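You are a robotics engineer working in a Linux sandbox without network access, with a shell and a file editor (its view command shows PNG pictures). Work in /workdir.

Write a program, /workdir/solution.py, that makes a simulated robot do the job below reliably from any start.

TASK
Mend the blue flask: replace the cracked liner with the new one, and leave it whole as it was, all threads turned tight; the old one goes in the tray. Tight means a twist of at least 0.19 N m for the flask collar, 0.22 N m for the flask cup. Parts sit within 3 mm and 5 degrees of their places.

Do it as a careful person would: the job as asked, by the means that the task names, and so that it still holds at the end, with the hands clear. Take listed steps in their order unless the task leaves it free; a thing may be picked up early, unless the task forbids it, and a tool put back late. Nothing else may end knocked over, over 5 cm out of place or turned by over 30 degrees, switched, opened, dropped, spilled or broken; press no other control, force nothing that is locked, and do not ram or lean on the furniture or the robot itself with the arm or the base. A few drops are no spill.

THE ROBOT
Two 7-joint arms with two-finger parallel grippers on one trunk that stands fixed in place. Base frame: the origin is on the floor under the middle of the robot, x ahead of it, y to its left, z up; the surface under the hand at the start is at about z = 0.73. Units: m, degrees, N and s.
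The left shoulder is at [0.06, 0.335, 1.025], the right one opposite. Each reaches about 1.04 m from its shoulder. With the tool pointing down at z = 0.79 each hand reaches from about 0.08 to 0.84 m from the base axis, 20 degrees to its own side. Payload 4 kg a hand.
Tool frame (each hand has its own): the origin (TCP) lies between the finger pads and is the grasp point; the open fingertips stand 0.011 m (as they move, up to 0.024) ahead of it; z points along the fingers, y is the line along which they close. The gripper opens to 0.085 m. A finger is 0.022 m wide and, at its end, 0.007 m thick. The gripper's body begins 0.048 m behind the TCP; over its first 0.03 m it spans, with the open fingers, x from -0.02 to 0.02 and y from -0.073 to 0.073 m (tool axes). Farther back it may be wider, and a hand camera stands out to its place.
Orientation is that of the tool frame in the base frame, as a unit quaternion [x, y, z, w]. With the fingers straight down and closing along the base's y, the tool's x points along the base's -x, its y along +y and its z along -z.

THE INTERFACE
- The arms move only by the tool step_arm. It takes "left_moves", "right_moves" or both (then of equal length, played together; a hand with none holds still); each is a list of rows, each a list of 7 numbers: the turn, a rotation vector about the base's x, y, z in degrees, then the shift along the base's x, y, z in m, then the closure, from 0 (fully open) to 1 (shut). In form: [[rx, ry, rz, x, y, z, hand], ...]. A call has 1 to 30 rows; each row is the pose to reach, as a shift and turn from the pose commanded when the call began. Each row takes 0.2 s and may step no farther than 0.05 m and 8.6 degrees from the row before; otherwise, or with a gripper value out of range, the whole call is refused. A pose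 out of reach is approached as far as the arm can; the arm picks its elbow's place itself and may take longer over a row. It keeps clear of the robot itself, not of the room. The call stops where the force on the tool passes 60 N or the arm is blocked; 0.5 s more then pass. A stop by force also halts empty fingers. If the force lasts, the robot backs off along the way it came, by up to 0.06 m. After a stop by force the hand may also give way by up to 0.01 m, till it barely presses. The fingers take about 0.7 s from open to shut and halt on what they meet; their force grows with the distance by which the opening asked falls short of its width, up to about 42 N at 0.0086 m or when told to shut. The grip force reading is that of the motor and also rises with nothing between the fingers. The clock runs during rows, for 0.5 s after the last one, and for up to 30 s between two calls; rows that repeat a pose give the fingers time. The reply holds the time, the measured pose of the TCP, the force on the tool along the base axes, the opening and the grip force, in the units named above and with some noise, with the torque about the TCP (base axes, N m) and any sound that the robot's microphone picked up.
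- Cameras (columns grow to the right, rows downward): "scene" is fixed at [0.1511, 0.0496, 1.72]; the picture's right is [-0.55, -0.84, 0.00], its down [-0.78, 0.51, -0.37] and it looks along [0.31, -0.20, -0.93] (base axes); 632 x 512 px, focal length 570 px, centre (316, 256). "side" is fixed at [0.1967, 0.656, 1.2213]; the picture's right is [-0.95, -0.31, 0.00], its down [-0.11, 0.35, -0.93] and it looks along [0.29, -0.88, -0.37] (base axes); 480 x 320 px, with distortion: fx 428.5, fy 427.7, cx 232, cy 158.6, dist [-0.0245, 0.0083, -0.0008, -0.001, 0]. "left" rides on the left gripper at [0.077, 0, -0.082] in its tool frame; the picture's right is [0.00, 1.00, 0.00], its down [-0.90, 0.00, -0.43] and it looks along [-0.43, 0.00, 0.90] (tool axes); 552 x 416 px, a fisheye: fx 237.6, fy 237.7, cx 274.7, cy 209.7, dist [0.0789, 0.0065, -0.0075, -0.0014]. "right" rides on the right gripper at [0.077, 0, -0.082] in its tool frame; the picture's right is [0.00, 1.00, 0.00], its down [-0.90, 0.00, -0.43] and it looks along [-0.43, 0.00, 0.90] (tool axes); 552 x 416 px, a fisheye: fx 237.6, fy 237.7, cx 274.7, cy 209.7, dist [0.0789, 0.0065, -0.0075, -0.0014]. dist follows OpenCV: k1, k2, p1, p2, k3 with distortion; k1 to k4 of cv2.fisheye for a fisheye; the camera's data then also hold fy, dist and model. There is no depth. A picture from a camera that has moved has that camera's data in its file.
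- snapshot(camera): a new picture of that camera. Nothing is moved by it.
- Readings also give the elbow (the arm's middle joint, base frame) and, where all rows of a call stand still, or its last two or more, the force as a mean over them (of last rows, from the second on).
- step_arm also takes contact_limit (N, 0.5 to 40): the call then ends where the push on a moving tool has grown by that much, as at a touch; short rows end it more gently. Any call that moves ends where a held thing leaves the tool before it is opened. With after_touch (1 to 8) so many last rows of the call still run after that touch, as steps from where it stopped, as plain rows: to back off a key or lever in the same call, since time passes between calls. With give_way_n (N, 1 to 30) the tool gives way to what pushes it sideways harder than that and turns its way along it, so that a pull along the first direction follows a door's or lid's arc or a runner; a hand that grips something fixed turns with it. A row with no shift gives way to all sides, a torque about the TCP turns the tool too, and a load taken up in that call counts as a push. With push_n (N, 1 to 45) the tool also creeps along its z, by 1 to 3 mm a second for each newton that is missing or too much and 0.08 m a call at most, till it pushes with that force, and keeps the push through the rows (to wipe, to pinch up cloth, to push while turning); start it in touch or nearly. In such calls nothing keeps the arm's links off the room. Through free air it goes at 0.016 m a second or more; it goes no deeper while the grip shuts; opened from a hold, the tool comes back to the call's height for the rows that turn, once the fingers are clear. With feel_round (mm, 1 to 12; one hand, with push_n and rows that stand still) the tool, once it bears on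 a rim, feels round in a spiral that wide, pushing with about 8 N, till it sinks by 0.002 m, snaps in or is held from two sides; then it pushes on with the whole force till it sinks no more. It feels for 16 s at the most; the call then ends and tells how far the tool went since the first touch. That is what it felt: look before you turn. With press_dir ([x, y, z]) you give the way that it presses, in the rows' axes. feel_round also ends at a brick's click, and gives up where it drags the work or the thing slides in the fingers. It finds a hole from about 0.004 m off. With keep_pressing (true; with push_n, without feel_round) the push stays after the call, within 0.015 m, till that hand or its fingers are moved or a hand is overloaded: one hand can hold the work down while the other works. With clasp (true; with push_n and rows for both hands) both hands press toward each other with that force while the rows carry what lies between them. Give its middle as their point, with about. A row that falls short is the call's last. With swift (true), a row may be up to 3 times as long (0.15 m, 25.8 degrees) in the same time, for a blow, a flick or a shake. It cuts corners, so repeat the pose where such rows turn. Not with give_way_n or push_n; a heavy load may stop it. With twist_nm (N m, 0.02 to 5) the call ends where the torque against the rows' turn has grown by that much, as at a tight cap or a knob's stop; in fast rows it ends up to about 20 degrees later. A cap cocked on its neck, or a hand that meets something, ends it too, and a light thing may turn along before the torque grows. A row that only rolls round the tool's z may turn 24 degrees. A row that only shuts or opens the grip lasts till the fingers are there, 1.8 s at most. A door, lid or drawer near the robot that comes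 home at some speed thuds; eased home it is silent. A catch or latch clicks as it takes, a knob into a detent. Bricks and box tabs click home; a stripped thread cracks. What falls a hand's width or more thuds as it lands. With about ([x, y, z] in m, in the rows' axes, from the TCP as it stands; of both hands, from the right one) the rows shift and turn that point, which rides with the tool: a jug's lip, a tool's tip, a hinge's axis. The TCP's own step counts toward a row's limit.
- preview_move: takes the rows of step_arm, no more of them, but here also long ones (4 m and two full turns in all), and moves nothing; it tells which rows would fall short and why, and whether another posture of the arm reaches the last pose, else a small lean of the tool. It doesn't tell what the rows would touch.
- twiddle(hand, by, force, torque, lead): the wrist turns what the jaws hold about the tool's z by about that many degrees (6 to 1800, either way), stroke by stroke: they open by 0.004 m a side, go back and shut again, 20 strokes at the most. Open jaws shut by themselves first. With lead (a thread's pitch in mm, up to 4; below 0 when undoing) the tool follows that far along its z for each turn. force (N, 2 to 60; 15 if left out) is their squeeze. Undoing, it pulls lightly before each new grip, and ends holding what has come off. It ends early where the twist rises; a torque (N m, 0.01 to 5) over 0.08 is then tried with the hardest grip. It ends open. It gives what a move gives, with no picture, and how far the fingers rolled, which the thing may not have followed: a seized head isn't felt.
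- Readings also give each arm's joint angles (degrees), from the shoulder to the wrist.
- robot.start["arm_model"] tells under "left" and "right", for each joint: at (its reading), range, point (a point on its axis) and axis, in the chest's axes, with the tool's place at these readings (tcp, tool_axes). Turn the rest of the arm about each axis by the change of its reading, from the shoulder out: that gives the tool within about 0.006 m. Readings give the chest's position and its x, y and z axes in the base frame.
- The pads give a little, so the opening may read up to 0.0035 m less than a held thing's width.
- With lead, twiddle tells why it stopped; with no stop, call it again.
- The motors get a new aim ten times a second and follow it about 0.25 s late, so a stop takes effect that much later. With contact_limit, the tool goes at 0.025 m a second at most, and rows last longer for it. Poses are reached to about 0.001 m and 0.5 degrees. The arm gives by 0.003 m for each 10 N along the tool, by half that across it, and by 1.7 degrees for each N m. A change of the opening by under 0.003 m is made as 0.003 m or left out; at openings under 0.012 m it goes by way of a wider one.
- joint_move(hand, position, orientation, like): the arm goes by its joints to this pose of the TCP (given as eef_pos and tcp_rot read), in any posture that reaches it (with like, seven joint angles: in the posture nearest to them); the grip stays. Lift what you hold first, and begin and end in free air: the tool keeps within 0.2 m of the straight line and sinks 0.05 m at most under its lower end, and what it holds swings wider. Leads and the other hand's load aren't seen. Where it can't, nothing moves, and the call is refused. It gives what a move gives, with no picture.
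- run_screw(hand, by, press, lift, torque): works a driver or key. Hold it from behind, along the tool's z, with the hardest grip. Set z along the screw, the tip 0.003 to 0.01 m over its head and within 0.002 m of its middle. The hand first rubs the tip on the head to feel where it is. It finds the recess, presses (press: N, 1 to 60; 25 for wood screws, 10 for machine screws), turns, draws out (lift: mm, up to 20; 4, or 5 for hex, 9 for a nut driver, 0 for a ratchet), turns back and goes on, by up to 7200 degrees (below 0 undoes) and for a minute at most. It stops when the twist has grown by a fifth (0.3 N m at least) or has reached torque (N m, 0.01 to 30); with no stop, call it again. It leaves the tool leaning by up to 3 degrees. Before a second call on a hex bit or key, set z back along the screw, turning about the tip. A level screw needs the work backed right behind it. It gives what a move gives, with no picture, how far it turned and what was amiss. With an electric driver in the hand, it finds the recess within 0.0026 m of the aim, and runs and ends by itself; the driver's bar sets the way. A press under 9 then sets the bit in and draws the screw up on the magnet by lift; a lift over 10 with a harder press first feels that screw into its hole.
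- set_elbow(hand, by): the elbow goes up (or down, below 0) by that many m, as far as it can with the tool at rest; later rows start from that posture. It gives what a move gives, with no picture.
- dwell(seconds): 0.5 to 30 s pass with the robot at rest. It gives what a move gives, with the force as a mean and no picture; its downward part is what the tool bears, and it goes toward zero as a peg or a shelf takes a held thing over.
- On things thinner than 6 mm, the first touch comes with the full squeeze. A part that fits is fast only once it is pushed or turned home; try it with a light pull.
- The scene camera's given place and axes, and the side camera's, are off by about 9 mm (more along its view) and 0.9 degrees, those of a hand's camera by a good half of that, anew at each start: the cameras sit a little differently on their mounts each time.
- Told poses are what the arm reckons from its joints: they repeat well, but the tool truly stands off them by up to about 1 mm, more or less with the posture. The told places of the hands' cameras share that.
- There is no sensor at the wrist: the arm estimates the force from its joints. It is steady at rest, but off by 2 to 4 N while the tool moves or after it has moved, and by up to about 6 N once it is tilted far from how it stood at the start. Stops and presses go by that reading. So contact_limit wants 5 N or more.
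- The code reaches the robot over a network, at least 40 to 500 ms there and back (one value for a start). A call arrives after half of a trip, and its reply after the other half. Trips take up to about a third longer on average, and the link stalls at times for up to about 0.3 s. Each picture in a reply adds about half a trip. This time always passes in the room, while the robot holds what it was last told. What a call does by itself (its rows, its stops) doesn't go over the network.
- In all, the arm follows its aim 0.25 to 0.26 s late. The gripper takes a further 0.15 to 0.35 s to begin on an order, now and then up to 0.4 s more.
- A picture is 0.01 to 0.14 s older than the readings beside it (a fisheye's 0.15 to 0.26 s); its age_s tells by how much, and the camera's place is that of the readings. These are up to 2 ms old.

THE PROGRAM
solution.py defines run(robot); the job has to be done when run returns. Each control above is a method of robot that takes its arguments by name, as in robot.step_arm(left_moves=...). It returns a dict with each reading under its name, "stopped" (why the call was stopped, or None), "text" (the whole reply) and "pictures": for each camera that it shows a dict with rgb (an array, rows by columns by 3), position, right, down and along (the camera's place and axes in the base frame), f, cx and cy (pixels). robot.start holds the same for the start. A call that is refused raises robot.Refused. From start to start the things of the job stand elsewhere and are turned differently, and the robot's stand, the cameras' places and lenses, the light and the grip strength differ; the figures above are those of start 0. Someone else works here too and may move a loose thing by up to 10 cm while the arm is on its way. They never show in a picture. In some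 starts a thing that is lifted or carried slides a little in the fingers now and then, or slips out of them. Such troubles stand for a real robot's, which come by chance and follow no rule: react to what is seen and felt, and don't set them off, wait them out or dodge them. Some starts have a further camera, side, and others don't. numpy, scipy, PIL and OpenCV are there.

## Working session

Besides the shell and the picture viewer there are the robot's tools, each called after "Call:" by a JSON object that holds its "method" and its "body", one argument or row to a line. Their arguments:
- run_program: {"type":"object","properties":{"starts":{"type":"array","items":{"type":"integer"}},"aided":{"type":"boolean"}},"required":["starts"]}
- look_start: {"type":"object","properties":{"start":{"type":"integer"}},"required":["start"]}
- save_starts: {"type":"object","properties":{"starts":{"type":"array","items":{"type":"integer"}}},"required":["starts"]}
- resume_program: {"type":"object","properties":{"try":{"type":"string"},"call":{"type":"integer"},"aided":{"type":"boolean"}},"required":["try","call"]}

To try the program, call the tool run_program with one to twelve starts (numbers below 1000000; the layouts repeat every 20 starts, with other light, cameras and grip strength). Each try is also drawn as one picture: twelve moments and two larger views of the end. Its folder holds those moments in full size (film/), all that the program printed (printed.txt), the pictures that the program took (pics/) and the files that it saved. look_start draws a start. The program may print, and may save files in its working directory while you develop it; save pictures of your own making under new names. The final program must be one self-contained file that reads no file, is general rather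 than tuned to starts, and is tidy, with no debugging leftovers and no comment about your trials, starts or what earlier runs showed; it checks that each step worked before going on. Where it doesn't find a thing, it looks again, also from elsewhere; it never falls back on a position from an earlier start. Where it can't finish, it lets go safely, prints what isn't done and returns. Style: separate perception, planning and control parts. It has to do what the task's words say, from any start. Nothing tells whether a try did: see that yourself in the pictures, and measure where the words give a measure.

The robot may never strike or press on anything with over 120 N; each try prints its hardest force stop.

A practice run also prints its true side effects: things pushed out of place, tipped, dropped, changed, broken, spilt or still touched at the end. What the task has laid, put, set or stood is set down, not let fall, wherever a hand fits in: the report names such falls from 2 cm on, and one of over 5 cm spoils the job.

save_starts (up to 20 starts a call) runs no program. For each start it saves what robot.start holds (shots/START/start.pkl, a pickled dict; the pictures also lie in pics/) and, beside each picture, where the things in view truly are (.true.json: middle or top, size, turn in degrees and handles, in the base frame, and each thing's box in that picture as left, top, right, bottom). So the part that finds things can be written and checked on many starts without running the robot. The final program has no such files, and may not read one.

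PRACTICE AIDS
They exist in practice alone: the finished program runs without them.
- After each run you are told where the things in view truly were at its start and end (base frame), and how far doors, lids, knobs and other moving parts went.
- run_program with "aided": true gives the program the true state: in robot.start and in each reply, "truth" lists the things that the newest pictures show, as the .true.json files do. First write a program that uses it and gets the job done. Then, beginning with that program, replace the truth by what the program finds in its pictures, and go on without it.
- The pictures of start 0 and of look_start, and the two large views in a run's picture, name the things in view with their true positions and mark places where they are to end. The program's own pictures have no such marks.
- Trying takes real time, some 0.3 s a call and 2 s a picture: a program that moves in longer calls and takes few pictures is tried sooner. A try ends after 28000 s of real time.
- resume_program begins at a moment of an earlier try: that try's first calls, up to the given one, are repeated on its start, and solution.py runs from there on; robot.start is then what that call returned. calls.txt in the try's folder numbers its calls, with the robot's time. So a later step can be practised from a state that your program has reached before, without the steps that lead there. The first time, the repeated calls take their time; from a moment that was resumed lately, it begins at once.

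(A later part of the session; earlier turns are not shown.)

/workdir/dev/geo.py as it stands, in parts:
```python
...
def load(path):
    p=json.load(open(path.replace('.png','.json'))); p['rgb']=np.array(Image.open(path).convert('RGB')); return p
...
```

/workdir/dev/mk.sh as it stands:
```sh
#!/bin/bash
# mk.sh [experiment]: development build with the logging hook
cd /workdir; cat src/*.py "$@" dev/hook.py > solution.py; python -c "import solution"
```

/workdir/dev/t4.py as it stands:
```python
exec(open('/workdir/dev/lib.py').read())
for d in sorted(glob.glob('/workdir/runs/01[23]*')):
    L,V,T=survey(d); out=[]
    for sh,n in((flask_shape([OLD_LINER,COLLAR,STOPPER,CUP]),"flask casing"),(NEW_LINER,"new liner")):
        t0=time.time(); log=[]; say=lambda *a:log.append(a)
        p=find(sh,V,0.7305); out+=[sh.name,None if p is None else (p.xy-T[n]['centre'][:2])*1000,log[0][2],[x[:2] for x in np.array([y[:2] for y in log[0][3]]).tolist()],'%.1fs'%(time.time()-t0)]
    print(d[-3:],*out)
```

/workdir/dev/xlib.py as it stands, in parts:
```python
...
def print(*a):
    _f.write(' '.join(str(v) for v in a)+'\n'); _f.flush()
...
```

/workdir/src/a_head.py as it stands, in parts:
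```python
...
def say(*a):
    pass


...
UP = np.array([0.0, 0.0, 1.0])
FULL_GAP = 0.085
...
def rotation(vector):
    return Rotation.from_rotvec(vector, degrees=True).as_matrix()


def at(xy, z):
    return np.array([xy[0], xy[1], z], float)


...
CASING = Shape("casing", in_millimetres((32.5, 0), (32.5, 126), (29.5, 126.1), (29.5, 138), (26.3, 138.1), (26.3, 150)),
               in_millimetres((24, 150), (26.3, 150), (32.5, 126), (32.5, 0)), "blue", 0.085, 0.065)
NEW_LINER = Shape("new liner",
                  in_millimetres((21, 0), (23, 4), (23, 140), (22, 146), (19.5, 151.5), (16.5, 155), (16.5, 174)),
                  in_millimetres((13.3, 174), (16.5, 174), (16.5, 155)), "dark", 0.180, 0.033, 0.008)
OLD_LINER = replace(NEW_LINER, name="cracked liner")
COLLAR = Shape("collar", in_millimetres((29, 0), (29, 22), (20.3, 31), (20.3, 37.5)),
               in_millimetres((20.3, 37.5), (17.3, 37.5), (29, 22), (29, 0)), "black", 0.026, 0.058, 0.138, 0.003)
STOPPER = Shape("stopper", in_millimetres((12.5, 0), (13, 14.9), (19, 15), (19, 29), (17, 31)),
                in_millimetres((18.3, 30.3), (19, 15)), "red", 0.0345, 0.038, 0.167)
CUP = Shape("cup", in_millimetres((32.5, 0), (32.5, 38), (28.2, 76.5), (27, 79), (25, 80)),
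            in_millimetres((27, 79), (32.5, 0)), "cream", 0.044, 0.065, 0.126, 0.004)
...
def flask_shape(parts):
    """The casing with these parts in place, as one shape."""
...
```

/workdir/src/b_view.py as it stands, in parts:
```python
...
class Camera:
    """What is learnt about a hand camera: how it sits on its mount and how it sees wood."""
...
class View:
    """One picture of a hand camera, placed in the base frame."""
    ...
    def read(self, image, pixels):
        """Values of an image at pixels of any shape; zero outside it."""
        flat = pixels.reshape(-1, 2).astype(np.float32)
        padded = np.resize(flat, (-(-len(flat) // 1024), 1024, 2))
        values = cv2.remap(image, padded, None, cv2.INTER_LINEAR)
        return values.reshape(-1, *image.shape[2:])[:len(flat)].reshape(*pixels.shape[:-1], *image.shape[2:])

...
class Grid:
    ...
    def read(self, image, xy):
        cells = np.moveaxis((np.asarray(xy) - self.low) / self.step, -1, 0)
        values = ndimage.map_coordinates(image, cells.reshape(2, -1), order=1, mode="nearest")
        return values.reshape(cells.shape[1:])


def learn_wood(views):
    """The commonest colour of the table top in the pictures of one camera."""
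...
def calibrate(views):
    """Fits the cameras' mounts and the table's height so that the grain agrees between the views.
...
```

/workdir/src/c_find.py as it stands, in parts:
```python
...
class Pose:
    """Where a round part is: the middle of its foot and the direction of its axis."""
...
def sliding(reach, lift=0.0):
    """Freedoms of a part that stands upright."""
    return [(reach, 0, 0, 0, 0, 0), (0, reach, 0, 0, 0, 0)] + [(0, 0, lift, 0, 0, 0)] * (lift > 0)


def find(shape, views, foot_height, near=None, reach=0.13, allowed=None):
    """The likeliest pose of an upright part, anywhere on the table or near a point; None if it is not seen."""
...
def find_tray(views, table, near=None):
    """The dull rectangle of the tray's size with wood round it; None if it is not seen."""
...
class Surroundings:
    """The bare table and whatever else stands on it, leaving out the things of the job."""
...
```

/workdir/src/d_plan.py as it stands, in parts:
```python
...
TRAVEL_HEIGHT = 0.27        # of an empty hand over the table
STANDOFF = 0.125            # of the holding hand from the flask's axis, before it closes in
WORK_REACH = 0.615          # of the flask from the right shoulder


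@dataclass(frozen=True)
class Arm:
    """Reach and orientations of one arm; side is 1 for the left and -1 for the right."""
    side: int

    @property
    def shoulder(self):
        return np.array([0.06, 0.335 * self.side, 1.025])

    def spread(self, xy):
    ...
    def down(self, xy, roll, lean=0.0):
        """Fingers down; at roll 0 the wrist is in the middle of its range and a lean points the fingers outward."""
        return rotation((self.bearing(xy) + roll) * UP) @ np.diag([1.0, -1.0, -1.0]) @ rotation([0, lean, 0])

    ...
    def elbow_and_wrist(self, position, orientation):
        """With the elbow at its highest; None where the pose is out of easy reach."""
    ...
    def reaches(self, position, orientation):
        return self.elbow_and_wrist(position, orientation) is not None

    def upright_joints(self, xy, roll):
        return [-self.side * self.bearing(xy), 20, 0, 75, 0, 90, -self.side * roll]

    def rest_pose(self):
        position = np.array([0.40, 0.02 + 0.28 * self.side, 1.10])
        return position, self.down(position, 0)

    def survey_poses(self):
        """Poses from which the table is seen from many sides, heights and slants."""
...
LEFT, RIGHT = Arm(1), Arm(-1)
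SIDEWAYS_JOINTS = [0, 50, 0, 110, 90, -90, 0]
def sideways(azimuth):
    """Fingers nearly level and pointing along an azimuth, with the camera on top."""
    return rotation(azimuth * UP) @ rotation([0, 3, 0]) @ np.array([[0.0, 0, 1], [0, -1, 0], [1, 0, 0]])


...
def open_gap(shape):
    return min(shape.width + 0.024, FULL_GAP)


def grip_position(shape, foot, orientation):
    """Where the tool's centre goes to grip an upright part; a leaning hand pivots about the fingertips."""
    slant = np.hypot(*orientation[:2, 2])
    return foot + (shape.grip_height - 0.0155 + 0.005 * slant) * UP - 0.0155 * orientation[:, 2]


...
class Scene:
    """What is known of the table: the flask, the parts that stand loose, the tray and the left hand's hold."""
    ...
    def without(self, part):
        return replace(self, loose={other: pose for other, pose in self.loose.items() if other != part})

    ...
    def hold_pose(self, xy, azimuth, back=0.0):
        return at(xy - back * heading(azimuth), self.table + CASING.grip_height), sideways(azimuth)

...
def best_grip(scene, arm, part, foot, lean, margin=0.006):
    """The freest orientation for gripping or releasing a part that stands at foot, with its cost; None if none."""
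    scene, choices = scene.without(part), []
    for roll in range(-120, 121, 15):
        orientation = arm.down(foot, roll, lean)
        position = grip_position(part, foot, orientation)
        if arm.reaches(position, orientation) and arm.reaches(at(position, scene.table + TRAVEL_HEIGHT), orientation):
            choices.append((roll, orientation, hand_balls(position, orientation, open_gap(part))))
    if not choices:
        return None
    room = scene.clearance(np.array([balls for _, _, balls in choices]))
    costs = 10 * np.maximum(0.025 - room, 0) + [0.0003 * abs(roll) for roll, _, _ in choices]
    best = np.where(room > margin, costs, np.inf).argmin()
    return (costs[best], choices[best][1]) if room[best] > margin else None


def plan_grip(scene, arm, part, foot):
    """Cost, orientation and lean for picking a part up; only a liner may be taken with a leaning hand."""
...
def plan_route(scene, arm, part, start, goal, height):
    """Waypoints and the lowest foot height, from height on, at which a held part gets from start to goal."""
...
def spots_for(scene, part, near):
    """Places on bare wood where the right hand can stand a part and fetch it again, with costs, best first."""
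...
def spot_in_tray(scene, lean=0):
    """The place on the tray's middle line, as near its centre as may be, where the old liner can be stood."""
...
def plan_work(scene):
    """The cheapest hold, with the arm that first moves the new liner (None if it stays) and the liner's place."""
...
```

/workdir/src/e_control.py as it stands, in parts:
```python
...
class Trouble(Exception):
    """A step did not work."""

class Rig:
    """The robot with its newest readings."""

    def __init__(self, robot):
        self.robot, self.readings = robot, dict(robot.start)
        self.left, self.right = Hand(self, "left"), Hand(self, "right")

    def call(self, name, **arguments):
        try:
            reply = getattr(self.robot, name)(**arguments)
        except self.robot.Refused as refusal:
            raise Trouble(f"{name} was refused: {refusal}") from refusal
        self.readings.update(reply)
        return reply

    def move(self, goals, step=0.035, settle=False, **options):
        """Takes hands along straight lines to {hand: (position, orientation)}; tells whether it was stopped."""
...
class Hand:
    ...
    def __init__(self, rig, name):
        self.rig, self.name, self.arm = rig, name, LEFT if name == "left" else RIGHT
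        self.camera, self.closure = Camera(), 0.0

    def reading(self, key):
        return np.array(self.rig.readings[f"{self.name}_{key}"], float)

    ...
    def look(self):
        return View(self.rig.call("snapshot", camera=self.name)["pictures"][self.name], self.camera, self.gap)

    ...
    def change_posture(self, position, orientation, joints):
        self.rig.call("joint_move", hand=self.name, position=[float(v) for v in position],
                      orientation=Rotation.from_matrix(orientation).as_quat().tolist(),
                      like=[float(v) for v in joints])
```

```bash
cd /workdir; python dev/t4.py; python dev/t6.py
```

```text
100 flask [-1.25  1.  ] [0.63] [[0.51, 0.51]] 1.7s new liner [-0.5  0.5] [0.71] [[0.35, 0.36]] 1.3s
101 flask [ 0.75 -0.25] [0.58] [[0.49, 0.49]] 1.8s new liner [0.5 0. ] [0.7] [[0.33, 0.34]] 1.5s
102 flask [-0.75 -0.25] [0.48] [[0.4, 0.41]] 1.7s new liner [-0.5  -1.25] [0.61 0.28] [[0.3, 0.32], [0.12, 0.14]] 1.4s
103 flask [-1.  0.] [0.7] [[0.52, 0.52]] 1.7s new liner [-0.75 -0.5 ] [0.65] [[0.3, 0.32]] 1.3s
104 flask [0.75 0.75] [0.49] [[0.46, 0.46]] 1.8s new liner [1.25 1.  ] [0.56 0.28] [[0.3, 0.31], [0.15, 0.17]] 1.5s
105 flask [ 0.   -0.25] [0.57] [[0.48, 0.49]] 1.7s new liner [-0.5 -0.5] [0.67] [[0.36, 0.37]] 1.4s
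106 flask [ 0.5  -0.25] [0.58] [[0.47, 0.47]] 1.9s new liner [0.75 0.  ] [0.72] [[0.36, 0.37]] 1.4s
107 flask [-0.25 -0.5 ] [0.52] [[0.48, 0.48]] 1.8s new liner [ 0. -1.] [0.64 0.32] [[0.34, 0.36], [0.15, 0.17]] 1.5s
108 flask [-1.  -0.5] [0.69] [[0.5, 0.5]] 1.8s new liner [-1. -1.] [0.66 0.27] [[0.36, 0.38], [0.16, 0.18]] 1.5s
109 flask [0. 0.] [0.6] [[0.48, 0.48]] 1.7s new liner [-0.25 -0.25] [0.68] [[0.34, 0.35]] 1.4s
110 flask [0.  0.5] [0.58] [[0.54, 0.54]] 1.5s new liner [0.5  0.75] [0.7] [[0.35, 0.36]] 1.2s
111 flask [ 0.  -0.5] [0.53] [[0.48, 0.49]] 1.3s new liner [-0.5 -0.5] [0.81] [[0.35, 0.35]] 1.1s
112 flask [-1. -1.] [0.67] [[0.51, 0.51]] 1.4s new liner [0. 0.] [0.6  0.28] [[0.35, 0.36], [0.13, 0.15]] 1.2s
113 flask [ 0.25 -0.25] [0.65] [[0.46, 0.48]] 1.4s new liner [ 0.75 -0.75] [0.75] [[0.32, 0.32]] 1.2s
114 flask [-1.25  1.5 ] [0.66] [[0.51, 0.51]] 1.5s new liner [-1.    1.75] [0.58] [[0.27, 0.31]] 1.3s
115 flask [1.   0.25] [0.66] [[0.51, 0.51]] 1.5s new liner [ 0.75 -0.25] [0.73] [[0.35, 0.36]] 1.2s
116 flask [1. 0.] [0.63] [[0.5, 0.5]] 1.5s new liner [ 0.25 -0.25] [0.76] [[0.33, 0.33]] 1.3s
117 flask [1. 0.] [0.62] [[0.49, 0.49]] 1.6s new liner [0.75 1.  ] [0.77] [[0.37, 0.38]] 1.2s
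118 flask [0.  0.5] [0.6] [[0.46, 0.47]] 1.5s new liner [0.   0.75] [0.66 0.26] [[0.32, 0.34], [0.13, 0.17]] 1.2s
119 flask [-0.25  0.75] [0.69] [[0.51, 0.51]] 1.6s new liner [ 0.5  -0.25] [0.79] [[0.36, 0.36]] 1.2s
rt9 flask [-0.25  1.  ] [0.63] [[0.5, 0.5]] 1.6s new liner [ 0.5 -0.5] [0.75] [[0.35, 0.36]] 1.4s
0 1.2s az -95 lift 0.0 arm None cup 0.15 (1, (0.94)) stopper 0.17 (1, (0.924)) collar 0.21 (1, (0.924)) old (1, (0.893)) new lean 0 (1, (0.893)) R 0.619
1 0.2s az -75 lift 0.0 arm None cup 0.15 (1, (0.94)) stopper 0.32 (1, (0.924)) collar 0.33 (1, (0.924)) old (1, (0.893)) new lean 0 (1, (0.893)) R 0.581
2 0.5s az -75 lift 0.008 arm 1 z 0.008 lean 0 cup 0.17 (1, (0.94)) stopper 0.15 (1, (0.924)) collar 0.22 (1, (0.924)) old (1, (0.893)) new lean 0 (1, (0.893)) R 0.551
3 1.3s az -85 lift 0.0 arm None cup 0.22 (1, (0.94)) stopper 0.19 (1, (0.924)) collar 0.24 (2, (0.924)) old (1, (0.893)) new lean 0 (1, (0.893)) R 0.586
4 2.5s az -75 lift 0.008 arm 1 z 0.048 lean 0 cup 0.25 (1, (0.94)) stopper 0.36 (1, (0.924)) collar 0.35 (1, (0.924)) old (1, (0.893)) new lean 0 (1, (0.893)) R 0.635
5 0.3s az -75 lift 0.0 arm None cup 0.15 (1, (0.94)) stopper 0.20 (1, (0.924)) collar 0.27 (1, (0.924)) old (1, (0.893)) new lean 0 (1, (0.893)) R 0.509
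6 0.7s az -75 lift 0.0 arm 1 z 0.008 lean 0 cup 0.17 (1, (0.94)) stopper 0.39 (1, (0.924)) collar 0.42 (1, (0.924)) old (2, (0.893)) new lean 0 (1, (0.893)) R 0.553
7 1.2s az -85 lift 0.0 arm 1 z 0.008 lean 0 cup 0.15 (1, (0.94)) stopper 0.23 (1, (0.924)) collar 0.26 (1, (0.924)) old (1, (0.893)) new lean 0 (1, (0.893)) R 0.528
8 1.8s az -75 lift 0.0 arm 1 z 0.008 lean 0 cup 0.24 (1, (0.94)) stopper 0.37 (1, (0.924)) collar 0.33 (1, (0.924)) old (1, (0.893)) new lean 0 (1, (0.893)) R 0.565
9 0.5s az -75 lift 0.0 arm None cup 0.14 (1, (0.94)) stopper 0.15 (1, (0.924)) collar 0.32 (1, (0.924)) old (1, (0.893)) new lean 12 (1, (0.893)) R 0.668
10 0.9s az -75 lift 0.0 arm None cup 0.14 (1, (0.94)) stopper 0.19 (1, (0.924)) collar 0.22 (1, (0.924)) old (1, (0.893)) new lean 0 (1, (0.893)) R 0.654
11 2.1s az -95 lift 0.008 arm None cup 0.15 (1, (0.94)) stopper 0.25 (1, (0.924)) collar 0.32 (1, (0.924)) old (1, (0.893)) new lean 0 (2, (0.893)) R 0.598
12 0.2s az -75 lift 0.0 arm None cup 0.17 (1, (0.94)) stopper 0.19 (1, (0.924)) collar 0.27 (1, (0.924)) old (2, (0.893)) new lean 0 (1, (0.893)) R 0.430
13 0.7s az -75 lift 0.008 arm 1 z 0.008 lean 0 cup 0.27 (1, (0.94)) stopper 0.28 (1, (0.924)) collar 0.29 (2, (0.924)) old (1, (0.893)) new lean 0 (1, (0.893)) R 0.508
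14 2.1s az -75 lift 0.008 arm 1 z 0.008 lean 0 cup 0.25 (1, (0.94)) stopper 0.29 (1, (0.924)) collar 0.29 (1, (0.924)) old (1, (0.893)) new lean 0 (1, (0.893)) R 0.530
15 2.2s az -85 lift 0.0 arm 1 z 0.008 lean 0 cup 0.17 (1, (0.94)) stopper 0.27 (1, (0.924)) collar 0.33 (1, (0.924)) old (1, (0.893)) new lean 0 (1, (0.893)) R 0.577
16 1.3s az -85 lift 0.0 arm None cup 0.20 (1, (0.94)) stopper 0.35 (1, (0.924)) collar 0.36 (1, (0.924)) old (1, (0.893)) new lean 0 (1, (0.893)) R 0.530
17 1.1s az -75 lift 0.008 arm 1 z 0.008 lean 0 cup 0.15 (1, (0.94)) stopper 0.28 (1, (0.924)) collar 0.38 (1, (0.924)) old (1, (0.893)) new lean 0 (1, (0.893)) R 0.524
18 1.3s az -75 lift 0.008 arm None cup 0.26 (1, (0.94)) stopper 0.29 (1, (0.924)) collar 0.45 (1, (0.924)) old (1, (0.893)) new lean 0 (1, (0.893)) R 0.513
19 2.3s az -95 lift 0.0 arm 1 z 0.008 lean 0 cup 0.15 (1, (0.94)) stopper 0.25 (1, (0.924)) collar 0.31 (1, (0.924)) old (1, (0.893)) new lean 0 (1, (0.893)) R 0.540
```

```bash
cd /workdir; ls runs/011_start9 runs/008_start9 runs/007_start9; grep -A2 -E ">> (turn|tight|open)" runs/011_start9/log.txt | cut -c1-260 | grep -E "^>>" | head -70; echo; cut -c1-200 runs/008_start9/log.txt | head -80
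```

```text
runs/007_start9:
calls.txt
film
film.png
log.txt
pics
printed.txt
solution.py

runs/008_start9:
calls.txt
film
film.png
log.txt
pics
printed.txt
solution.py

runs/011_start9:
calls.txt
film
film.png
log.txt
pics
printed.txt
solution.py
>> turn [0.4159 0.1047 0.8972] [-0.02, -0.19, 0.03] [0.07, -0.13, -0.5] None
>> [('flask collar', [0.416, 0.104, 0.891], 0, 97.0), ('flask casing', [0.416, 0.105, 0.805], 0, -73.0)]
>> turn [0.4146 0.1044 0.8951] [-0.2, -0.29, -0.08] [0.3, -0.2, -0.31] None
>> [('flask collar', [0.417, 0.105, 0.89], 0, -53.0), ('flask casing', [0.416, 0.105, 0.805], 0, -74.0)]
>> turn [0.4148 0.1048 0.8951] [-0.05, -0.31, 0.02] [0.26, -0.18, -0.18] None
>> [('flask collar', [0.416, 0.105, 0.889], 0, 157.0), ('flask casing', [0.416, 0.105, 0.805], 0, -74.0)]
>> turn [0.4152 0.1049 0.8951] [-0.18, -0.13, -0.1] [0.43, -0.26, -0.26] None
>> [('flask collar', [0.416, 0.105, 0.888], 0, 8.0), ('flask casing', [0.416, 0.105, 0.805], 0, -74.0)]
>> turn [0.4152 0.1044 0.8956] [-0.34, -0.14, -0.09] [0.73, -0.22, -0.23] stopped in row 22 (right hand): the torque grew by the amount asked; the commanded pose is now the measured one
>> [('flask collar', [0.416, 0.105, 0.887], 0, -95.0), ('flask casing', [0.416, 0.105, 0.805], 0, -75.0)]
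>> tight [0.14, -0.25, -0.19] [0.19, -0.06, -0.35] stopped in row 12 (right hand): the torque grew by the amount asked; the commanded pose is now the measured one stopped in row 12 (right hand): the torque grew by the amount asked; the commanded pose is now th
>> [('flask collar', [0.416, 0.105, 0.887], 0, -106.0), ('flask casing', [0.416, 0.105, 0.805], 0, -76.0)]
>> tight [-0.1, -0.15, -0.14] [0.13, -0.28, -0.27] stopped in row 3 (right hand): the torque grew by the amount asked; the commanded pose is now the measured one stopped in row 3 (right hand): the torque grew by the amount asked; the commanded pose is now the 
>> [('flask collar', [0.416, 0.105, 0.887], 0, -106.0), ('flask casing', [0.416, 0.105, 0.805], 0, -76.0)]
>> tight [-0.24, -0.19, -0.11] [0.37, -0.23, -0.34] stopped in row 3 (right hand): the torque grew by the amount asked; the commanded pose is now the measured one stopped in row 3 (right hand): the torque grew by the amount asked; the commanded pose is now the
>> [('flask collar', [0.415, 0.105, 0.887], 0, -107.0), ('flask casing', [0.416, 0.105, 0.805], 0, -77.0)]
>> open [-0.21, -0.31, -0.05] [0.41, -0.14, -0.41]
>> turn [0.4152 0.1055 0.9065] [-0.2, -0.01, -0.26] [0.2, -0.12, -0.26] None
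>> [('flask cup', [0.415, 0.106, 0.901], 0, 23.0), ('flask casing', [0.415, 0.106, 0.805], 0, -78.0)]
>> turn [0.4163 0.1048 0.9057] [-0.1, -0.16, -0.04] [0.35, -0.19, -0.26] stopped in row 6 (right hand): the torque grew by the amount asked; the commanded pose is now the measured one
>> [('flask cup', [0.416, 0.106, 0.9], 0, -3.0), ('flask casing', [0.416, 0.106, 0.805], 0, -79.0)]
>> tight [-0.39, -0.2, 0.04] [0.52, -0.37, -0.28] stopped in row 17 (right hand): the torque grew by the amount asked; the commanded pose is now the measured one stopped in row 17 (right hand): the torque grew by the amount asked; the commanded pose is now the
>> [('flask cup', [0.416, 0.106, 0.9], 0, -19.0), ('flask casing', [0.416, 0.106, 0.805], 0, -79.0)]
>> tight [0.1, -0.17, -0.1] [0.14, -0.19, -0.23] None chest axes: [[1.0, 0.0, 0.0], [0.0, 1.0, 0.0], [0.0, 0.0, 1.0]]
>> [('flask cup', [0.416, 0.106, 0.9], 0, -39.0), ('flask casing', [0.416, 0.106, 0.805], 0, -79.0)]
>> tight [0.04, 0.0, -0.1] [0.16, -0.28, -0.37] None chest axes: [[1.0, 0.0, 0.0], [0.0, 1.0, 0.0], [0.0, 0.0, 1.0]]
>> [('flask cup', [0.416, 0.106, 0.9], 0, -59.0), ('flask casing', [0.416, 0.106, 0.805], 0, -79.0)]
>> open [-0.21, -0.11, -0.06] [0.37, -0.27, -0.36]

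317.3 grip r p=[0.4152, 0.1045, 0.8871] yaw=-159.7 F=[-0.2, 0.8, -0.2] T=[-0.19, -0.11, -0.11] gap=0.0724 gf=0.0 stop=None 
322.4 go r p=[0.4176, 0.1041, 0.8905] yaw=-0.2 F=[-1.1, 0.1, 0.5] T=[-0.07, -0.18, -0.04] gap=0.0724 gf=0.0 stop=None 
324.1 grip r p=[0.4177, 0.1047, 0.8898] yaw=-0.2 F=[-0.8, -0.2, 0.6] T=[-0.07, -0.05, 0.01] gap=0.058 gf=32.1 stop=None 
## dwell time_s: 325.7
left_eef_pos: [0.4155, 0.1042, 0.8055]
left_tcp_rot: [-0.523, 0.524, -0.475, -0.476]
left_wrist_force: [1.1, -5.4, 3.2]
left_mean force: [1.04, -6.69, 4.02]
left_ft_torque: [0.2, -0.23, -0.19]
left_finger_gap: 0.0644
left_gripper_force: 30.7
left_joint angles: [-47.6, 89.8, -46.4, 112.5, -40.0, 37.9, 157.1]
left_elbow: [0.338, 0.646, 1.0311]
right_eef_pos: [0.4177, 0.1047, 0.8898]
right_tcp_rot: [0.002, 1.0, 0.0, 0.0]
right_wrist_force: [-0.4, -1.1, 0.0]
right_mean force: [-0.56, -0.18, 0.52]
right_ft_torque: [0.04, -0.03, -0.11]
right_finger_gap: 0.058
right_gripper_force: 31.9
right_joint angles: [20.8, 61.8, -72.6, 72.8, 57.8, 83.6, 92.2]
right_elbow: [0.4069, -0.2081, 1.2289]
chest position: [0.0, 0.0, 1.0248]
chest axes: [[1.0, 0.0, 0.0], [0.0, 1.0, 0.0], [0.0, 0.0, 1.0]]
326.7 dwell r p=[0.4177, 0.1047, 0.8898] yaw=-0.2 F=[-0.3, -1.8, -0.2] T=[0.23, -0.2, -0.1] gap=0.058 gf=31.9 stop=None 
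327.8 dwell r p=[0.4177, 0.1048, 0.8898] yaw=-0.3 F=[-1.2, 0.7, -1.6] T=[-0.19, -0.33, -0.01] gap=0.058 gf=32.0 stop=None 
328.9 dwell r p=[0.4177, 0.1048, 0.8898] yaw=-0.3 F=[-0.1, 1.1, -1.0] T=[-0.13, -0.06, 0.0] gap=0.058 gf=32.1 stop=None 
329.9 dwell r p=[0.4177, 0.1047, 0.8898] yaw=-0.3 F=[-1.3, 0.4, -0.7] T=[0.04, -0.26, -0.01] gap=0.058 gf=31.6 stop=None 
330.7 turn r p=[0.4173, 0.1044, 0.8898] yaw=-2.1 F=[0.8, 1.3, -0.1] T=[-0.08, -0.14, -0.15] gap=0.058 gf=31.6 stop=None 
      left T [0.27, -0.25, -0.32] [ 0.4 -0.  -0.2]
331.4 turn r p=[0.4174, 0.1045, 0.8898] yaw=-4.1 F=[0.9, -0.4, 0.6] T=[-0.05, 0.03, -0.17] gap=0.058 gf=31.8 stop=None 
      left T [0.21, -0.28, -0.32] [ 0.5  0.  -0.3]
       [('flask casing', -74.0), ('flask collar', -77.0)]
332.3 turn r p=[0.4176, 0.1046, 0.8898] yaw=-6.2 F=[1.3, 1.1, -0.5] T=[-0.25, -0.02, -0.09] gap=0.058 gf=31.5 stop=None 
      left T [0.64, -0.21, -0.27] [ 0.5  0.  -0.3]
333.1 turn r p=[0.4178, 0.1046, 0.8898] yaw=-8.1 F=[0.4, -1.4, -0.4] T=[0.19, -0.15, -0.03] gap=0.058 gf=31.7 stop=None 
      left T [0.25, -0.1, -0.36] [ 0.5  0.  -0.1]
       [('flask casing', -74.0), ('flask collar', -81.0)]
333.9 turn r p=[0.4177, 0.1045, 0.8897] yaw=-10.0 F=[0.1, -1.8, -0.2] T=[0.25, -0.15, -0.18] gap=0.058 gf=31.9 stop=None 
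      left T [0.23, -0.18, -0.3] [ 0.6  0.  -0.2]
334.7 turn r p=[0.4177, 0.1044, 0.8897] yaw=-12.2 F=[0.0, -0.7, 0.4] T=[0.09, -0.04, -0.02] gap=0.058 gf=31.8 stop=None 
      left T [0.43, -0.35, -0.6] [ 0.5  0.  -0.1]
       [('flask casing', -75.0), ('flask collar', -85.0)]
335.5 turn r p=[0.4176, 0.1043, 0.8897] yaw=-13.9 F=[-0.4, -1.4, 0.4] T=[-0.03, -0.21, -0.14] gap=0.058 gf=31.5 stop=None 
      left T [0.21, -0.19, -0.4] [ 0.5  0.  -0.3]
336.3 turn r p=[0.4176, 0.1043, 0.8897] yaw=-16.1 F=[-0.1, 0.0, -0.4] T=[-0.1, -0.13, 0.1] gap=0.058 gf=31.5 stop=None 
      left T [0.65, -0.36, -0.44] [ 0.5  0.  -0.3]
       [('flask casing', -75.0), ('flask collar', -89.0)]
337.1 turn r p=[0.4175, 0.1038, 0.8896] yaw=-18.2 F=[-1.5, -0.5, -0.4] T=[0.1, -0.18, 0.18] gap=0.058 gf=31.5 stop=None 
      left T [0.33, -0.13, -0.35] [ 0.4 -0.  -0.4]
337.9 turn r p=[0.4174, 0.1039, 0.8896] yaw=-19.9 F=[-1.2, -0.9, -0.8] T=[0.14, -0.32, 0.21] gap=0.058 gf=31.6 stop=None 
      left T [0.56, -0.15, -0.35] [ 0.3  0.1 -0.4]
       [('flask casing', -75.0), ('flask collar', -92.0)]
338.8 turn r p=[0.4174, 0.1038, 0.8895] yaw=-21.8 F=[-0.5, -2.3, -1.1] T=[0.31, -0.14, 0.04] gap=0.058 gf=31.9 stop=None 
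      left T [0.14, -0.1, -0.43] [ 0.5  0.  -0.3]
339.5 turn r p=[0.4176, 0.104, 0.8896] yaw=-24.0 F=[0.3, -0.9, -0.3] T=[0.23, -0.19, 0.18] gap=0.058 gf=32.3 stop=None 
      left T [0.17, -0.09, -0.47] [ 0.4  0.2 -0.4]
       [('flask casing', -75.0), ('flask collar', -96.0)]
340.4 turn r p=[0.4174, 0.1039, 0.8896] yaw=-25.7 F=[-0.6, -0.2, 0.7] T=[-0.13, -0.19, 0.11] gap=0.058 gf=31.5 stop=None 
      left T [0.5, -0.21, -0.45] [ 0.5  0.  -0.6]
341.1 turn r p=[0.4173, 0.1037, 0.8895] yaw=-27.8 F=[-0.1, -0.3, 1.0] T=[-0.19, -0.12, 0.13] gap=0.058 gf=32.0 stop=None 
      left T [0.59, -0.25, -0.43] [ 0.5  0.  -0.6]
       [('flask casing', -75.0), ('flask collar', -100.0)]
342.0 turn r p=[0.4172, 0.1035, 0.8895] yaw=-29.8 F=[-0.1, -1.6, 0.4] T=[0.09, -0.04, 0.1] gap=0.058 gf=31.5 stop=None 
      left T [0.23, -0.25, -0.41] [ 0.5  0.  -0.6]
342.7 turn r p=[0.4176, 0.1039, 0.8896] yaw=-31.6 F=[-1.4, -3.2, 0.9] T=[0.1, -0.16, 0.15] gap=0.058 gf=32.3 stop=None 
      left T [0.33, -0.39, -0.46] [ 0.4  0.1 -0.7]
       [('flask casing', -76.0), ('flask collar', -104.0)]
343.6 turn r p=[0.4172, 0.1035, 0.8895] yaw=-33.5 F=[-1.0, -0.9, 0.3] T=[0.06, -0.23, 0.19] gap=0.058 gf=31.6 stop=None 
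      left T [0.58, -0.55, -0.45] [ 0.6 -0.  -0.7]
344.4 turn r p=[0.4172, 0.1036, 0.8895] yaw=-35.7 F=[-1.7, -0.9, -1.0] T=[-0.07, -0.39, 0.29] gap=0.058 gf=31.3 stop=None 
      left T [0.46, -0.38, -0.58] [ 0.5  0.1 -0.7]
       [('flask casing', -76.0), ('flask collar', -108.0)]
345.2 turn r p=[0.4175, 0.1039, 0.8896] yaw=-37.6 F=[-1.6, -1.4, 0.7] T=[-0.08, -0.14, 0.26] gap=0.058 gf=31.8 stop=None 
      left T [0.38, -0.28, -0.63] [ 0.4  0.1 -0.8]
346.0 turn r p=[0.4171, 0.1034, 0.8895] yaw=-39.6 F=[-1.1, -1.1, 0.4] T=[0.03, -0.13, 0.2] gap=0.058 gf=31.3 stop=None 
      left T [0.09, -0.2, -0.53] [ 0.5  0.  -0.8]
       [('flask casing', -76.0), ('flask collar', -112.0)]
346.8 turn r p=[0.4173, 0.1035, 0.8895] yaw=-41.5 F=[-1.4, 0.0, 0.2] T=[-0.09, -0.12, 0.34] gap=0.058 gf=31.6 stop=None 
      left T [0.28, -0.3, -0.44] [ 0.5  0.1 -0.7]
```

```bash
cd /workdir; python - <<'EOF'
import re
p='src/d_plan.py'; s=open(p).read()
s=s.replace("""    scene, choices = scene.without(part), []
    for roll in range(-120, 121, 15):
        orientation = arm.down(foot, roll, lean)
        position = grip_position(part, foot, orientation)
        if arm.reaches(position, orientation) and arm.reaches(at(position, scene.table + TRAVEL_HEIGHT), orientation):
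""","""    scene, choices = scene.without(part), []
    highest = scene.table + max(TRAVEL_HEIGHT, CASING.height + HEADROOM + part.grip_height)
    for roll in range(-120, 121, 15):
        orientation = arm.down(foot, roll, lean)
        position = grip_position(part, foot, orientation)
        if arm.reaches(position, orientation) and arm.reaches(at(position, highest), orientation):
""")
s=s.replace("""STANDOFF = 0.125 ""","""HEADROOM = 0.015            # of a carried part over the flask
STANDOFF = 0.125 """)
s=s.replace("WORK_REACH = 0.615  ","WORK_REACH = 0.615  ")
open(p,'w').write(s)

p='src/e_control.py'; s=open(p).read()
s=s.replace('''class Rig:''','''@dataclass
class Load:
    """A part in a hand: its foot in the tool frame, and the lean of the hand at which it is upright."""
    part: Shape
    foot: np.ndarray
    lean: float


class Rig:''')
s=s.replace("self.camera, self.closure = Camera(), 0.0","self.camera, self.closure, self.load = Camera(), 0.0, None")
s+='''
    def go(self, position=None, orientation=None, step=0.035):
        """Moves through free air and checks that it arrives."""
        position = self.position if position is None else position
        orientation = self.orientation if orientation is None else orientation
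        if self.rig.move({self: (position, orientation)}, step, settle=True):
            raise Trouble(f"the {self.name} hand was stopped: {self.rig.readings['stopped']}")
        if np.linalg.norm(self.position - position) > 0.006:
            raise Trouble(f"the {self.name} hand fell short of a pose")

    def feel(self, shift, force=7.0):
        """Moves slowly by a shift, or till it touches something; tells whether it did."""
        return self.rig.move({self: (self.position + shift, self.orientation)}, 0.004, contact_limit=force)

    def rows(self, rows, **options):
        """Plays rows of turn about the vertical and rise; tells whether it was stopped."""
        moves = [[0.0, 0.0, float(turn), 0.0, 0.0, float(rise), self.closure] for turn, rise in rows]
        return bool(self.rig.call("step_arm", **{self.name + "_moves": moves}, **options)["stopped"])

    def turn(self, angle, pace, rise=0.0, **options):
        """Rolls about the vertical by pace degrees a row; tells whether it was stopped."""
        count = int(np.ceil(abs(angle) / pace))
        return self.rows(np.outer(np.arange(1, count + 1) / count, (angle, rise)), **options)

    def set_gap(self, gap):
        closure = float(np.clip(1 - gap / FULL_GAP, 0.0, 1.0))
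        if closure != self.closure:
            self.closure = closure
            self.rows([(0, 0)])

    def grip(self, part):
        self.set_gap(0.0)
        if not self.has(part):
            raise Trouble(f"the {self.name} hand did not get hold of the {part.name}")

    def has(self, part):
        return -0.005 < self.gap - part.width < 0.003

    def raise_elbow(self):
        """Brings the elbow back up, where it stays clear of what stands beside the robot."""
        highest = self.arm.elbow_and_wrist(self.position, self.orientation)
        if highest and np.linalg.norm(highest[0] - self.reading("elbow")) > 0.07:
            self.rig.call("set_elbow", hand=self.name, by=float(highest[0][2] - self.reading("elbow")[2]))

    @property
    def roll(self):
        return self.arm.roll(self.position, self.orientation)

    @property
    def load_pose(self):
        upright = self.orientation @ rotation([0, -self.load.lean, 0])
        return Pose(self.position + self.orientation @ self.load.foot, -upright[:, 2])

    def bring(self, foot, orientation, step=0.025):
        """Moves so that the foot of the held part comes to a place."""
        self.go(foot - orientation @ self.load.foot, orientation, step)
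'''
open(p,'w').write(s)
EOF
cat > src/f_job.py <<'EOF'


# ======================================================================================
# The job
# ======================================================================================

STROKE = 210.0              # of the wrist when it turns a thread
TIGHT = 0.36                # N m, with a margin over what either thread needs


class Job:
    def __init__(self, robot):
        self.rig = Rig(robot)
        self.left, self.right = self.rig.left, self.rig.right
        self.scene, self.home = None, None

    # ---- looking

    def survey(self):
        hands = (self.left, self.right)
        views = [View(self.rig.readings["pictures"][hand.name], hand.camera, hand.gap) for hand in hands]
        for hand in hands:
            position, roll = hand.position + 0.02 * UP, -100 * hand.arm.side
            hand.change_posture(position, hand.arm.down(position, roll), hand.arm.upright_joints(position, roll))
        for poses in zip(*(hand.arm.survey_poses() for hand in hands)):
            self.rig.move(dict(zip(hands, poses)), settle=True)
            views += [hand.look() for hand in hands]
        self.rig.move({hand: hand.arm.rest_pose() for hand in hands})
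        for hand in hands:
            hand.camera.wood = learn_wood([view for view in views if view.camera is hand.camera])
        table, patches = calibrate(views)
        fitted = [OLD_LINER, COLLAR, STOPPER, CUP]
        flask = find(flask_shape(fitted), views, table)
        liner = find(NEW_LINER, views, table)
        tray = find_tray(views, table)
        if patches < 200 or None in (flask, liner, tray):
            raise Trouble("not everything was found")
        say('cal', table, self.left.camera.mount, self.left.camera.wood, self.right.camera.mount, self.right.camera.wood)
        surroundings = Surroundings(views, table, tray, [flask.xy, liner.xy])
        self.scene = Scene(surroundings, tray, flask, fitted, {NEW_LINER: liner})

    def fly(self, hand, position, orientation):
        """Takes an empty hand up, over to a place and down to it."""
        height = max(self.scene.table + TRAVEL_HEIGHT, position[2])
        if np.linalg.norm(hand.position[:2] - position[:2]) > 0.015:
            if hand.position[2] < height - 0.01:
                hand.go(at(hand.position, height))
            hand.raise_elbow()
            hand.go(at(position, height), orientation)
        hand.go(position, orientation)

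    def measure_flask(self):
        """Finds the held flask's axis from two opposite sides, which cancels the camera's errors."""
        scene, hand, views = self.scene, self.right, []
        shape = flask_shape(scene.fitted)
        above = at(scene.flask.xy, scene.table + max(shape.height + 0.06, TRAVEL_HEIGHT - 0.02))
        for roll in (90, -90):
            self.fly(hand, above, RIGHT.down(above, roll))
            views.append(hand.look())
        pose = fit(shape, views, scene.flask, sliding(0.005))
        say('flask', [p.name for p in scene.fitted], pose.foot, round(pose.quality, 2), [fit(shape, [v], scene.flask, sliding(0.005)).xy for v in views])
        scene.flask = pose
        return views

    def locate(self, hand, part):
        """Hovers over a loose part till a second look confirms its place; gives the orientation for the grip."""
        scene = self.scene
        for attempt in range(5):
            known = scene.loose[part]
            plan = plan_grip(scene, hand.arm, part, known.foot)
            if plan is None:
                raise Trouble(f"the {part.name} cannot be gripped where it stands")
            _, orientation, lean = plan
            grip = grip_position(part, known.foot, orientation)
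            hover = max(known.foot[2] + part.height + 0.06, scene.table + TRAVEL_HEIGHT * (attempt == 0))
            self.fly(hand, at(grip, hover), orientation)
            pose = find(part, [hand.look()], known.foot[2], known.xy, 0.13)
            if pose is None:
                raise Trouble(f"the {part.name} is not where it was")
            scene.loose[part] = pose
            if attempt and np.linalg.norm(pose.xy - known.xy) < 0.004:
                return orientation, lean
        raise Trouble(f"the {part.name} does not keep its place")

    def check_load(self, hand):
        """Measures how a held part sits in the fingers."""
        x, y, z = hand.orientation.T
        freedoms = [(*(0.006 * x), 0, 0, 0), (*(0.008 * z), 0, 0, 0), (0, 0, 0, *(6 * y))]
        pose = fit(hand.load.part, [hand.look()], hand.load_pose, freedoms, hand.position)
        say('load', hand.load.part.name, 'nominal', hand.load_pose.foot, 'fit', pose.foot, pose.axis, round(pose.quality, 2))

    # ---- moving parts

    def close_on(self, hand, part, foot, orientation, lean=0):
        """Comes down over a part with open fingers and grips it."""
        position = grip_position(part, foot, orientation)
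        hand.set_gap(open_gap(part))
        hand.go(at(position, foot[2] + part.height + 0.03), orientation)
        if hand.feel(position - hand.position, 9.0):
            raise Trouble(f"the fingers met something on the way to the {part.name}")
        hand.grip(part)
        hand.load = Load(part, hand.orientation.T @ (foot - hand.position), lean)

    def pick_up(self, hand, part):
        orientation, lean = self.locate(hand, part)
        self.close_on(hand, part, self.scene.loose[part].foot, orientation, lean)
        del self.scene.loose[part]

    def carry(self, hand, xy, orientation, height):
        """Lifts the held part till its foot is at least at a height, and takes it over a place."""
        start = hand.load_pose
        route = plan_route(self.scene, hand.arm, hand.load.part, start.xy, xy, height)
        if route is None:
            raise Trouble(f"there is no free way for the {hand.load.part.name}")
        waypoints, z = route
        hand.bring(at(start.xy, z), hand.orientation)
        hand.raise_elbow()
        for point in waypoints[:-1]:
            hand.bring(at(point, z), hand.arm.down(point, hand.roll, hand.load.lean))
        hand.bring(at(xy, z), orientation)

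    def let_go(self, hand):
        hand.set_gap(open_gap(hand.load.part))
        hand.load = None
        hand.go(at(hand.position, max(self.scene.table + TRAVEL_HEIGHT, hand.position[2] + 0.04)))

    def set_down(self, hand, foot, height):
        """Carries the held part to a place and stands it there."""
        part = hand.load.part
        grip = best_grip(self.scene, hand.arm, part, foot, hand.load.lean)
        if grip is None:
            raise Trouble(f"there is no room to set the {part.name} down")
        self.carry(hand, foot[:2], grip[1], height)
        self.check_load(hand)
        if hand.load_pose.foot[2] > foot[2] + 0.03:
            hand.bring(foot + 0.025 * UP, grip[1])
        touched = hand.feel((foot[2] - 0.008 - hand.load_pose.foot[2]) * UP, 6.0)
        say('down', part.name, touched, hand.load_pose.foot - foot)
        self.scene.loose[part] = Pose(at(hand.load_pose.xy, foot[2]), UP)
        self.let_go(hand)

    # ---- holding the flask

    def take_hold(self):
        scene, left = self.scene, self.left
        plan = plan_work(scene)
        if plan is None:
            raise Trouble("there is no room to hold the flask")
        hold, arm, place = plan
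        say('hold', hold, arm, place)
        if arm:
            hand = left if arm is LEFT else self.right
            self.pick_up(hand, NEW_LINER)
            self.set_down(hand, at(place, scene.table), scene.table + 0.008)
            hand.go(*arm.rest_pose())
            hand.set_gap(FULL_GAP)
        left.change_posture(np.array([0.42, 0.22, 1.10]), sideways(hold.azimuth), SIDEWAYS_JOINTS)
        position, orientation = scene.hold_pose(scene.flask.xy, hold.azimuth, STANDOFF)
        left.go(at(position, scene.table + TRAVEL_HEIGHT), orientation)
        self.right.look()
        left.look()
        shape, views = flask_shape(scene.fitted), []
        for back in (STANDOFF, STANDOFF / 2):
            left.go(*scene.hold_pose(scene.flask.xy, hold.azimuth, back), step=0.025)
            views.append(left.look())
            pose = fit(shape, views, scene.flask, sliding(0.005))
            say('side', pose.foot, round(pose.quality, 2))
            if pose.quality < 0.2:
                raise Trouble("the flask is not where it was")
            scene.flask = pose
        if left.feel(scene.hold_pose(scene.flask.xy, hold.azimuth)[0] - left.position, 9.0):
            raise Trouble("the fingers met something on the way to the flask")
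        left.grip(CASING)
        scene.hold, self.home = hold, scene.flask.xy
        if hold.lift:
            self.shift_flask(hold.spot)

    def shift_flask(self, xy):
        scene, left = self.scene, self.left
        shift = at(xy - scene.flask.xy, 0.0)
        low = left.position
        left.go(low + scene.hold.lift * UP, step=0.015)
        left.go(low + shift + scene.hold.lift * UP, step=0.015)
        touched = left.feel(-(scene.hold.lift + 0.006) * UP, 6.0)
        say('shift', touched, left.position - low - shift)
        left.set_gap(FULL_GAP)
        left.go(*scene.hold_pose(xy, scene.hold.azimuth))
        left.grip(CASING)
        scene.flask = Pose(at(xy, scene.table), UP)

    def release_hold(self):
        scene, left = self.scene, self.left
        if scene.hold.lift:
            self.shift_flask(self.home)
        left.set_gap(FULL_GAP)
        position, orientation = scene.hold_pose(scene.flask.xy, scene.hold.azimuth, STANDOFF)
        left.go(position, orientation, step=0.02)
        left.look()
        left.go(at(position, scene.table + TRAVEL_HEIGHT + 0.05))
        scene.hold = None

    # ---- taking apart and putting together

    def regrip(self, part, height, roll):
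        """Opens, rolls the wrist and takes a threaded part again on the flask's axis."""
        hand, foot = self.right, at(self.scene.flask.xy, height)
        hand.set_gap(open_gap(part))
        hand.turn(roll - hand.roll, 18)
        hand.go(foot + part.grip_height * UP, RIGHT.down(foot, roll))
        hand.grip(part)

    def unscrew(self, part):
        hand, height = self.right, self.scene.table + part.seat
        for stroke in range(8):
            rise = part.pitch * STROKE / 360
            hand.turn(STROKE, 7.5, rise)
            height += rise
            say('unscrew', part.name, stroke, hand.position, hand.reading('wrist_force'), hand.reading('elbow'))
            hand.look()
            if stroke >= 2:
                before = hand.position
                held = hand.feel(0.012 * UP, 7.0)
                say('pull', held, hand.position - before, hand.reading('wrist_force'))
                if not held:
                    return
                hand.go(before)
            self.regrip(part, min(height, self.scene.table + part.seat + 0.006), -STROKE / 2)
        raise Trouble(f"the {part.name} does not come off")

    def take_off(self, part):
        scene, hand = self.scene, self.right
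        self.measure_flask()
        foot = scene.flask.foot + part.seat * UP
        self.close_on(hand, part, foot, RIGHT.down(foot, -STROKE / 2 if part.pitch else 0))
        if part.pitch:
            self.unscrew(part)
        elif hand.feel(0.02 * UP, 12.0):
            raise Trouble(f"the {part.name} is stuck")
        scene.fitted.remove(part)
        height = scene.table + flask_shape(scene.fitted).height + HEADROOM
        if part is OLD_LINER:
            foot = spot_in_tray(scene)
        else:
            foot = at(next(spots_for(scene, part, scene.flask.xy))[1], scene.table)
        self.set_down(hand, foot, height)

    def torque(self, samples=4):
        """The twist between the two hands, as both feel it."""
        total = 0.0
        for _ in range(samples):
            self.rig.call("dwell", seconds=0.5)
            total += self.right.reading("ft_torque")[2] - self.left.reading("ft_torque")[2]
        return total / (2 * samples)

    def screw_on(self, part):
        hand, scene = self.right, self.scene
        height, turned = hand.load_pose.foot[2], 0.0
        for stroke in range(8):
            self.regrip(part, height, STROKE / 2)
            slack = self.torque(2)
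            stopped = hand.turn(-STROKE, 7.0, push_n=5, twist_nm=0.32)
            turned += STROKE / 2 - hand.roll
            height = max(height - part.pitch * (STROKE / 2 - hand.roll) / 360, scene.table + part.seat)
            say('screw', part.name, stroke, stopped, round(turned), hand.position, round(slack, 2), round(self.torque(2), 2))
            hand.look()
            if stopped and turned > 500:
                break
        for _ in range(8):
            hand.turn(-2, 2)
            say('tight', round(hand.roll, 1), round(self.torque(3) - slack, 2))
        hand.look()

    def put_on(self, part):
        scene, hand = self.scene, self.right
        self.measure_flask()
        self.pick_up(hand, part)
        orientation = RIGHT.down(scene.flask.xy, STROKE / 2 if part.pitch else 0, hand.load.lean)
        self.carry(hand, scene.flask.xy, orientation, scene.table + flask_shape(scene.fitted).height + HEADROOM)
        self.check_load(hand)
        self.left.look()
        seat = scene.table + part.seat
        touched = hand.feel((seat - 0.006 - hand.load_pose.foot[2]) * UP, 6.0)
        say('seat', part.name, touched, hand.load_pose.foot - at(scene.flask.xy, seat))
        if hand.load_pose.foot[2] > seat + 0.009:
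            raise Trouble(f"the {part.name} does not go into its place")
        if part.pitch:
            self.screw_on(part)
        scene.fitted.append(part)
        self.let_go(hand)

    def mend(self):
        self.survey()
        self.take_hold()
        for part in (CUP, STOPPER, COLLAR, OLD_LINER):
            self.take_off(part)
        for part in (NEW_LINER, COLLAR, STOPPER, CUP):
            self.put_on(part)
        self.measure_flask()
        self.right.go(*RIGHT.rest_pose())
        self.release_hold()


def run(robot):
    try:
        Job(robot).mend()
    except Trouble as trouble:
        print("Not done:", trouble)
EOF
dev/mk.sh
```

```text
(no output)
```

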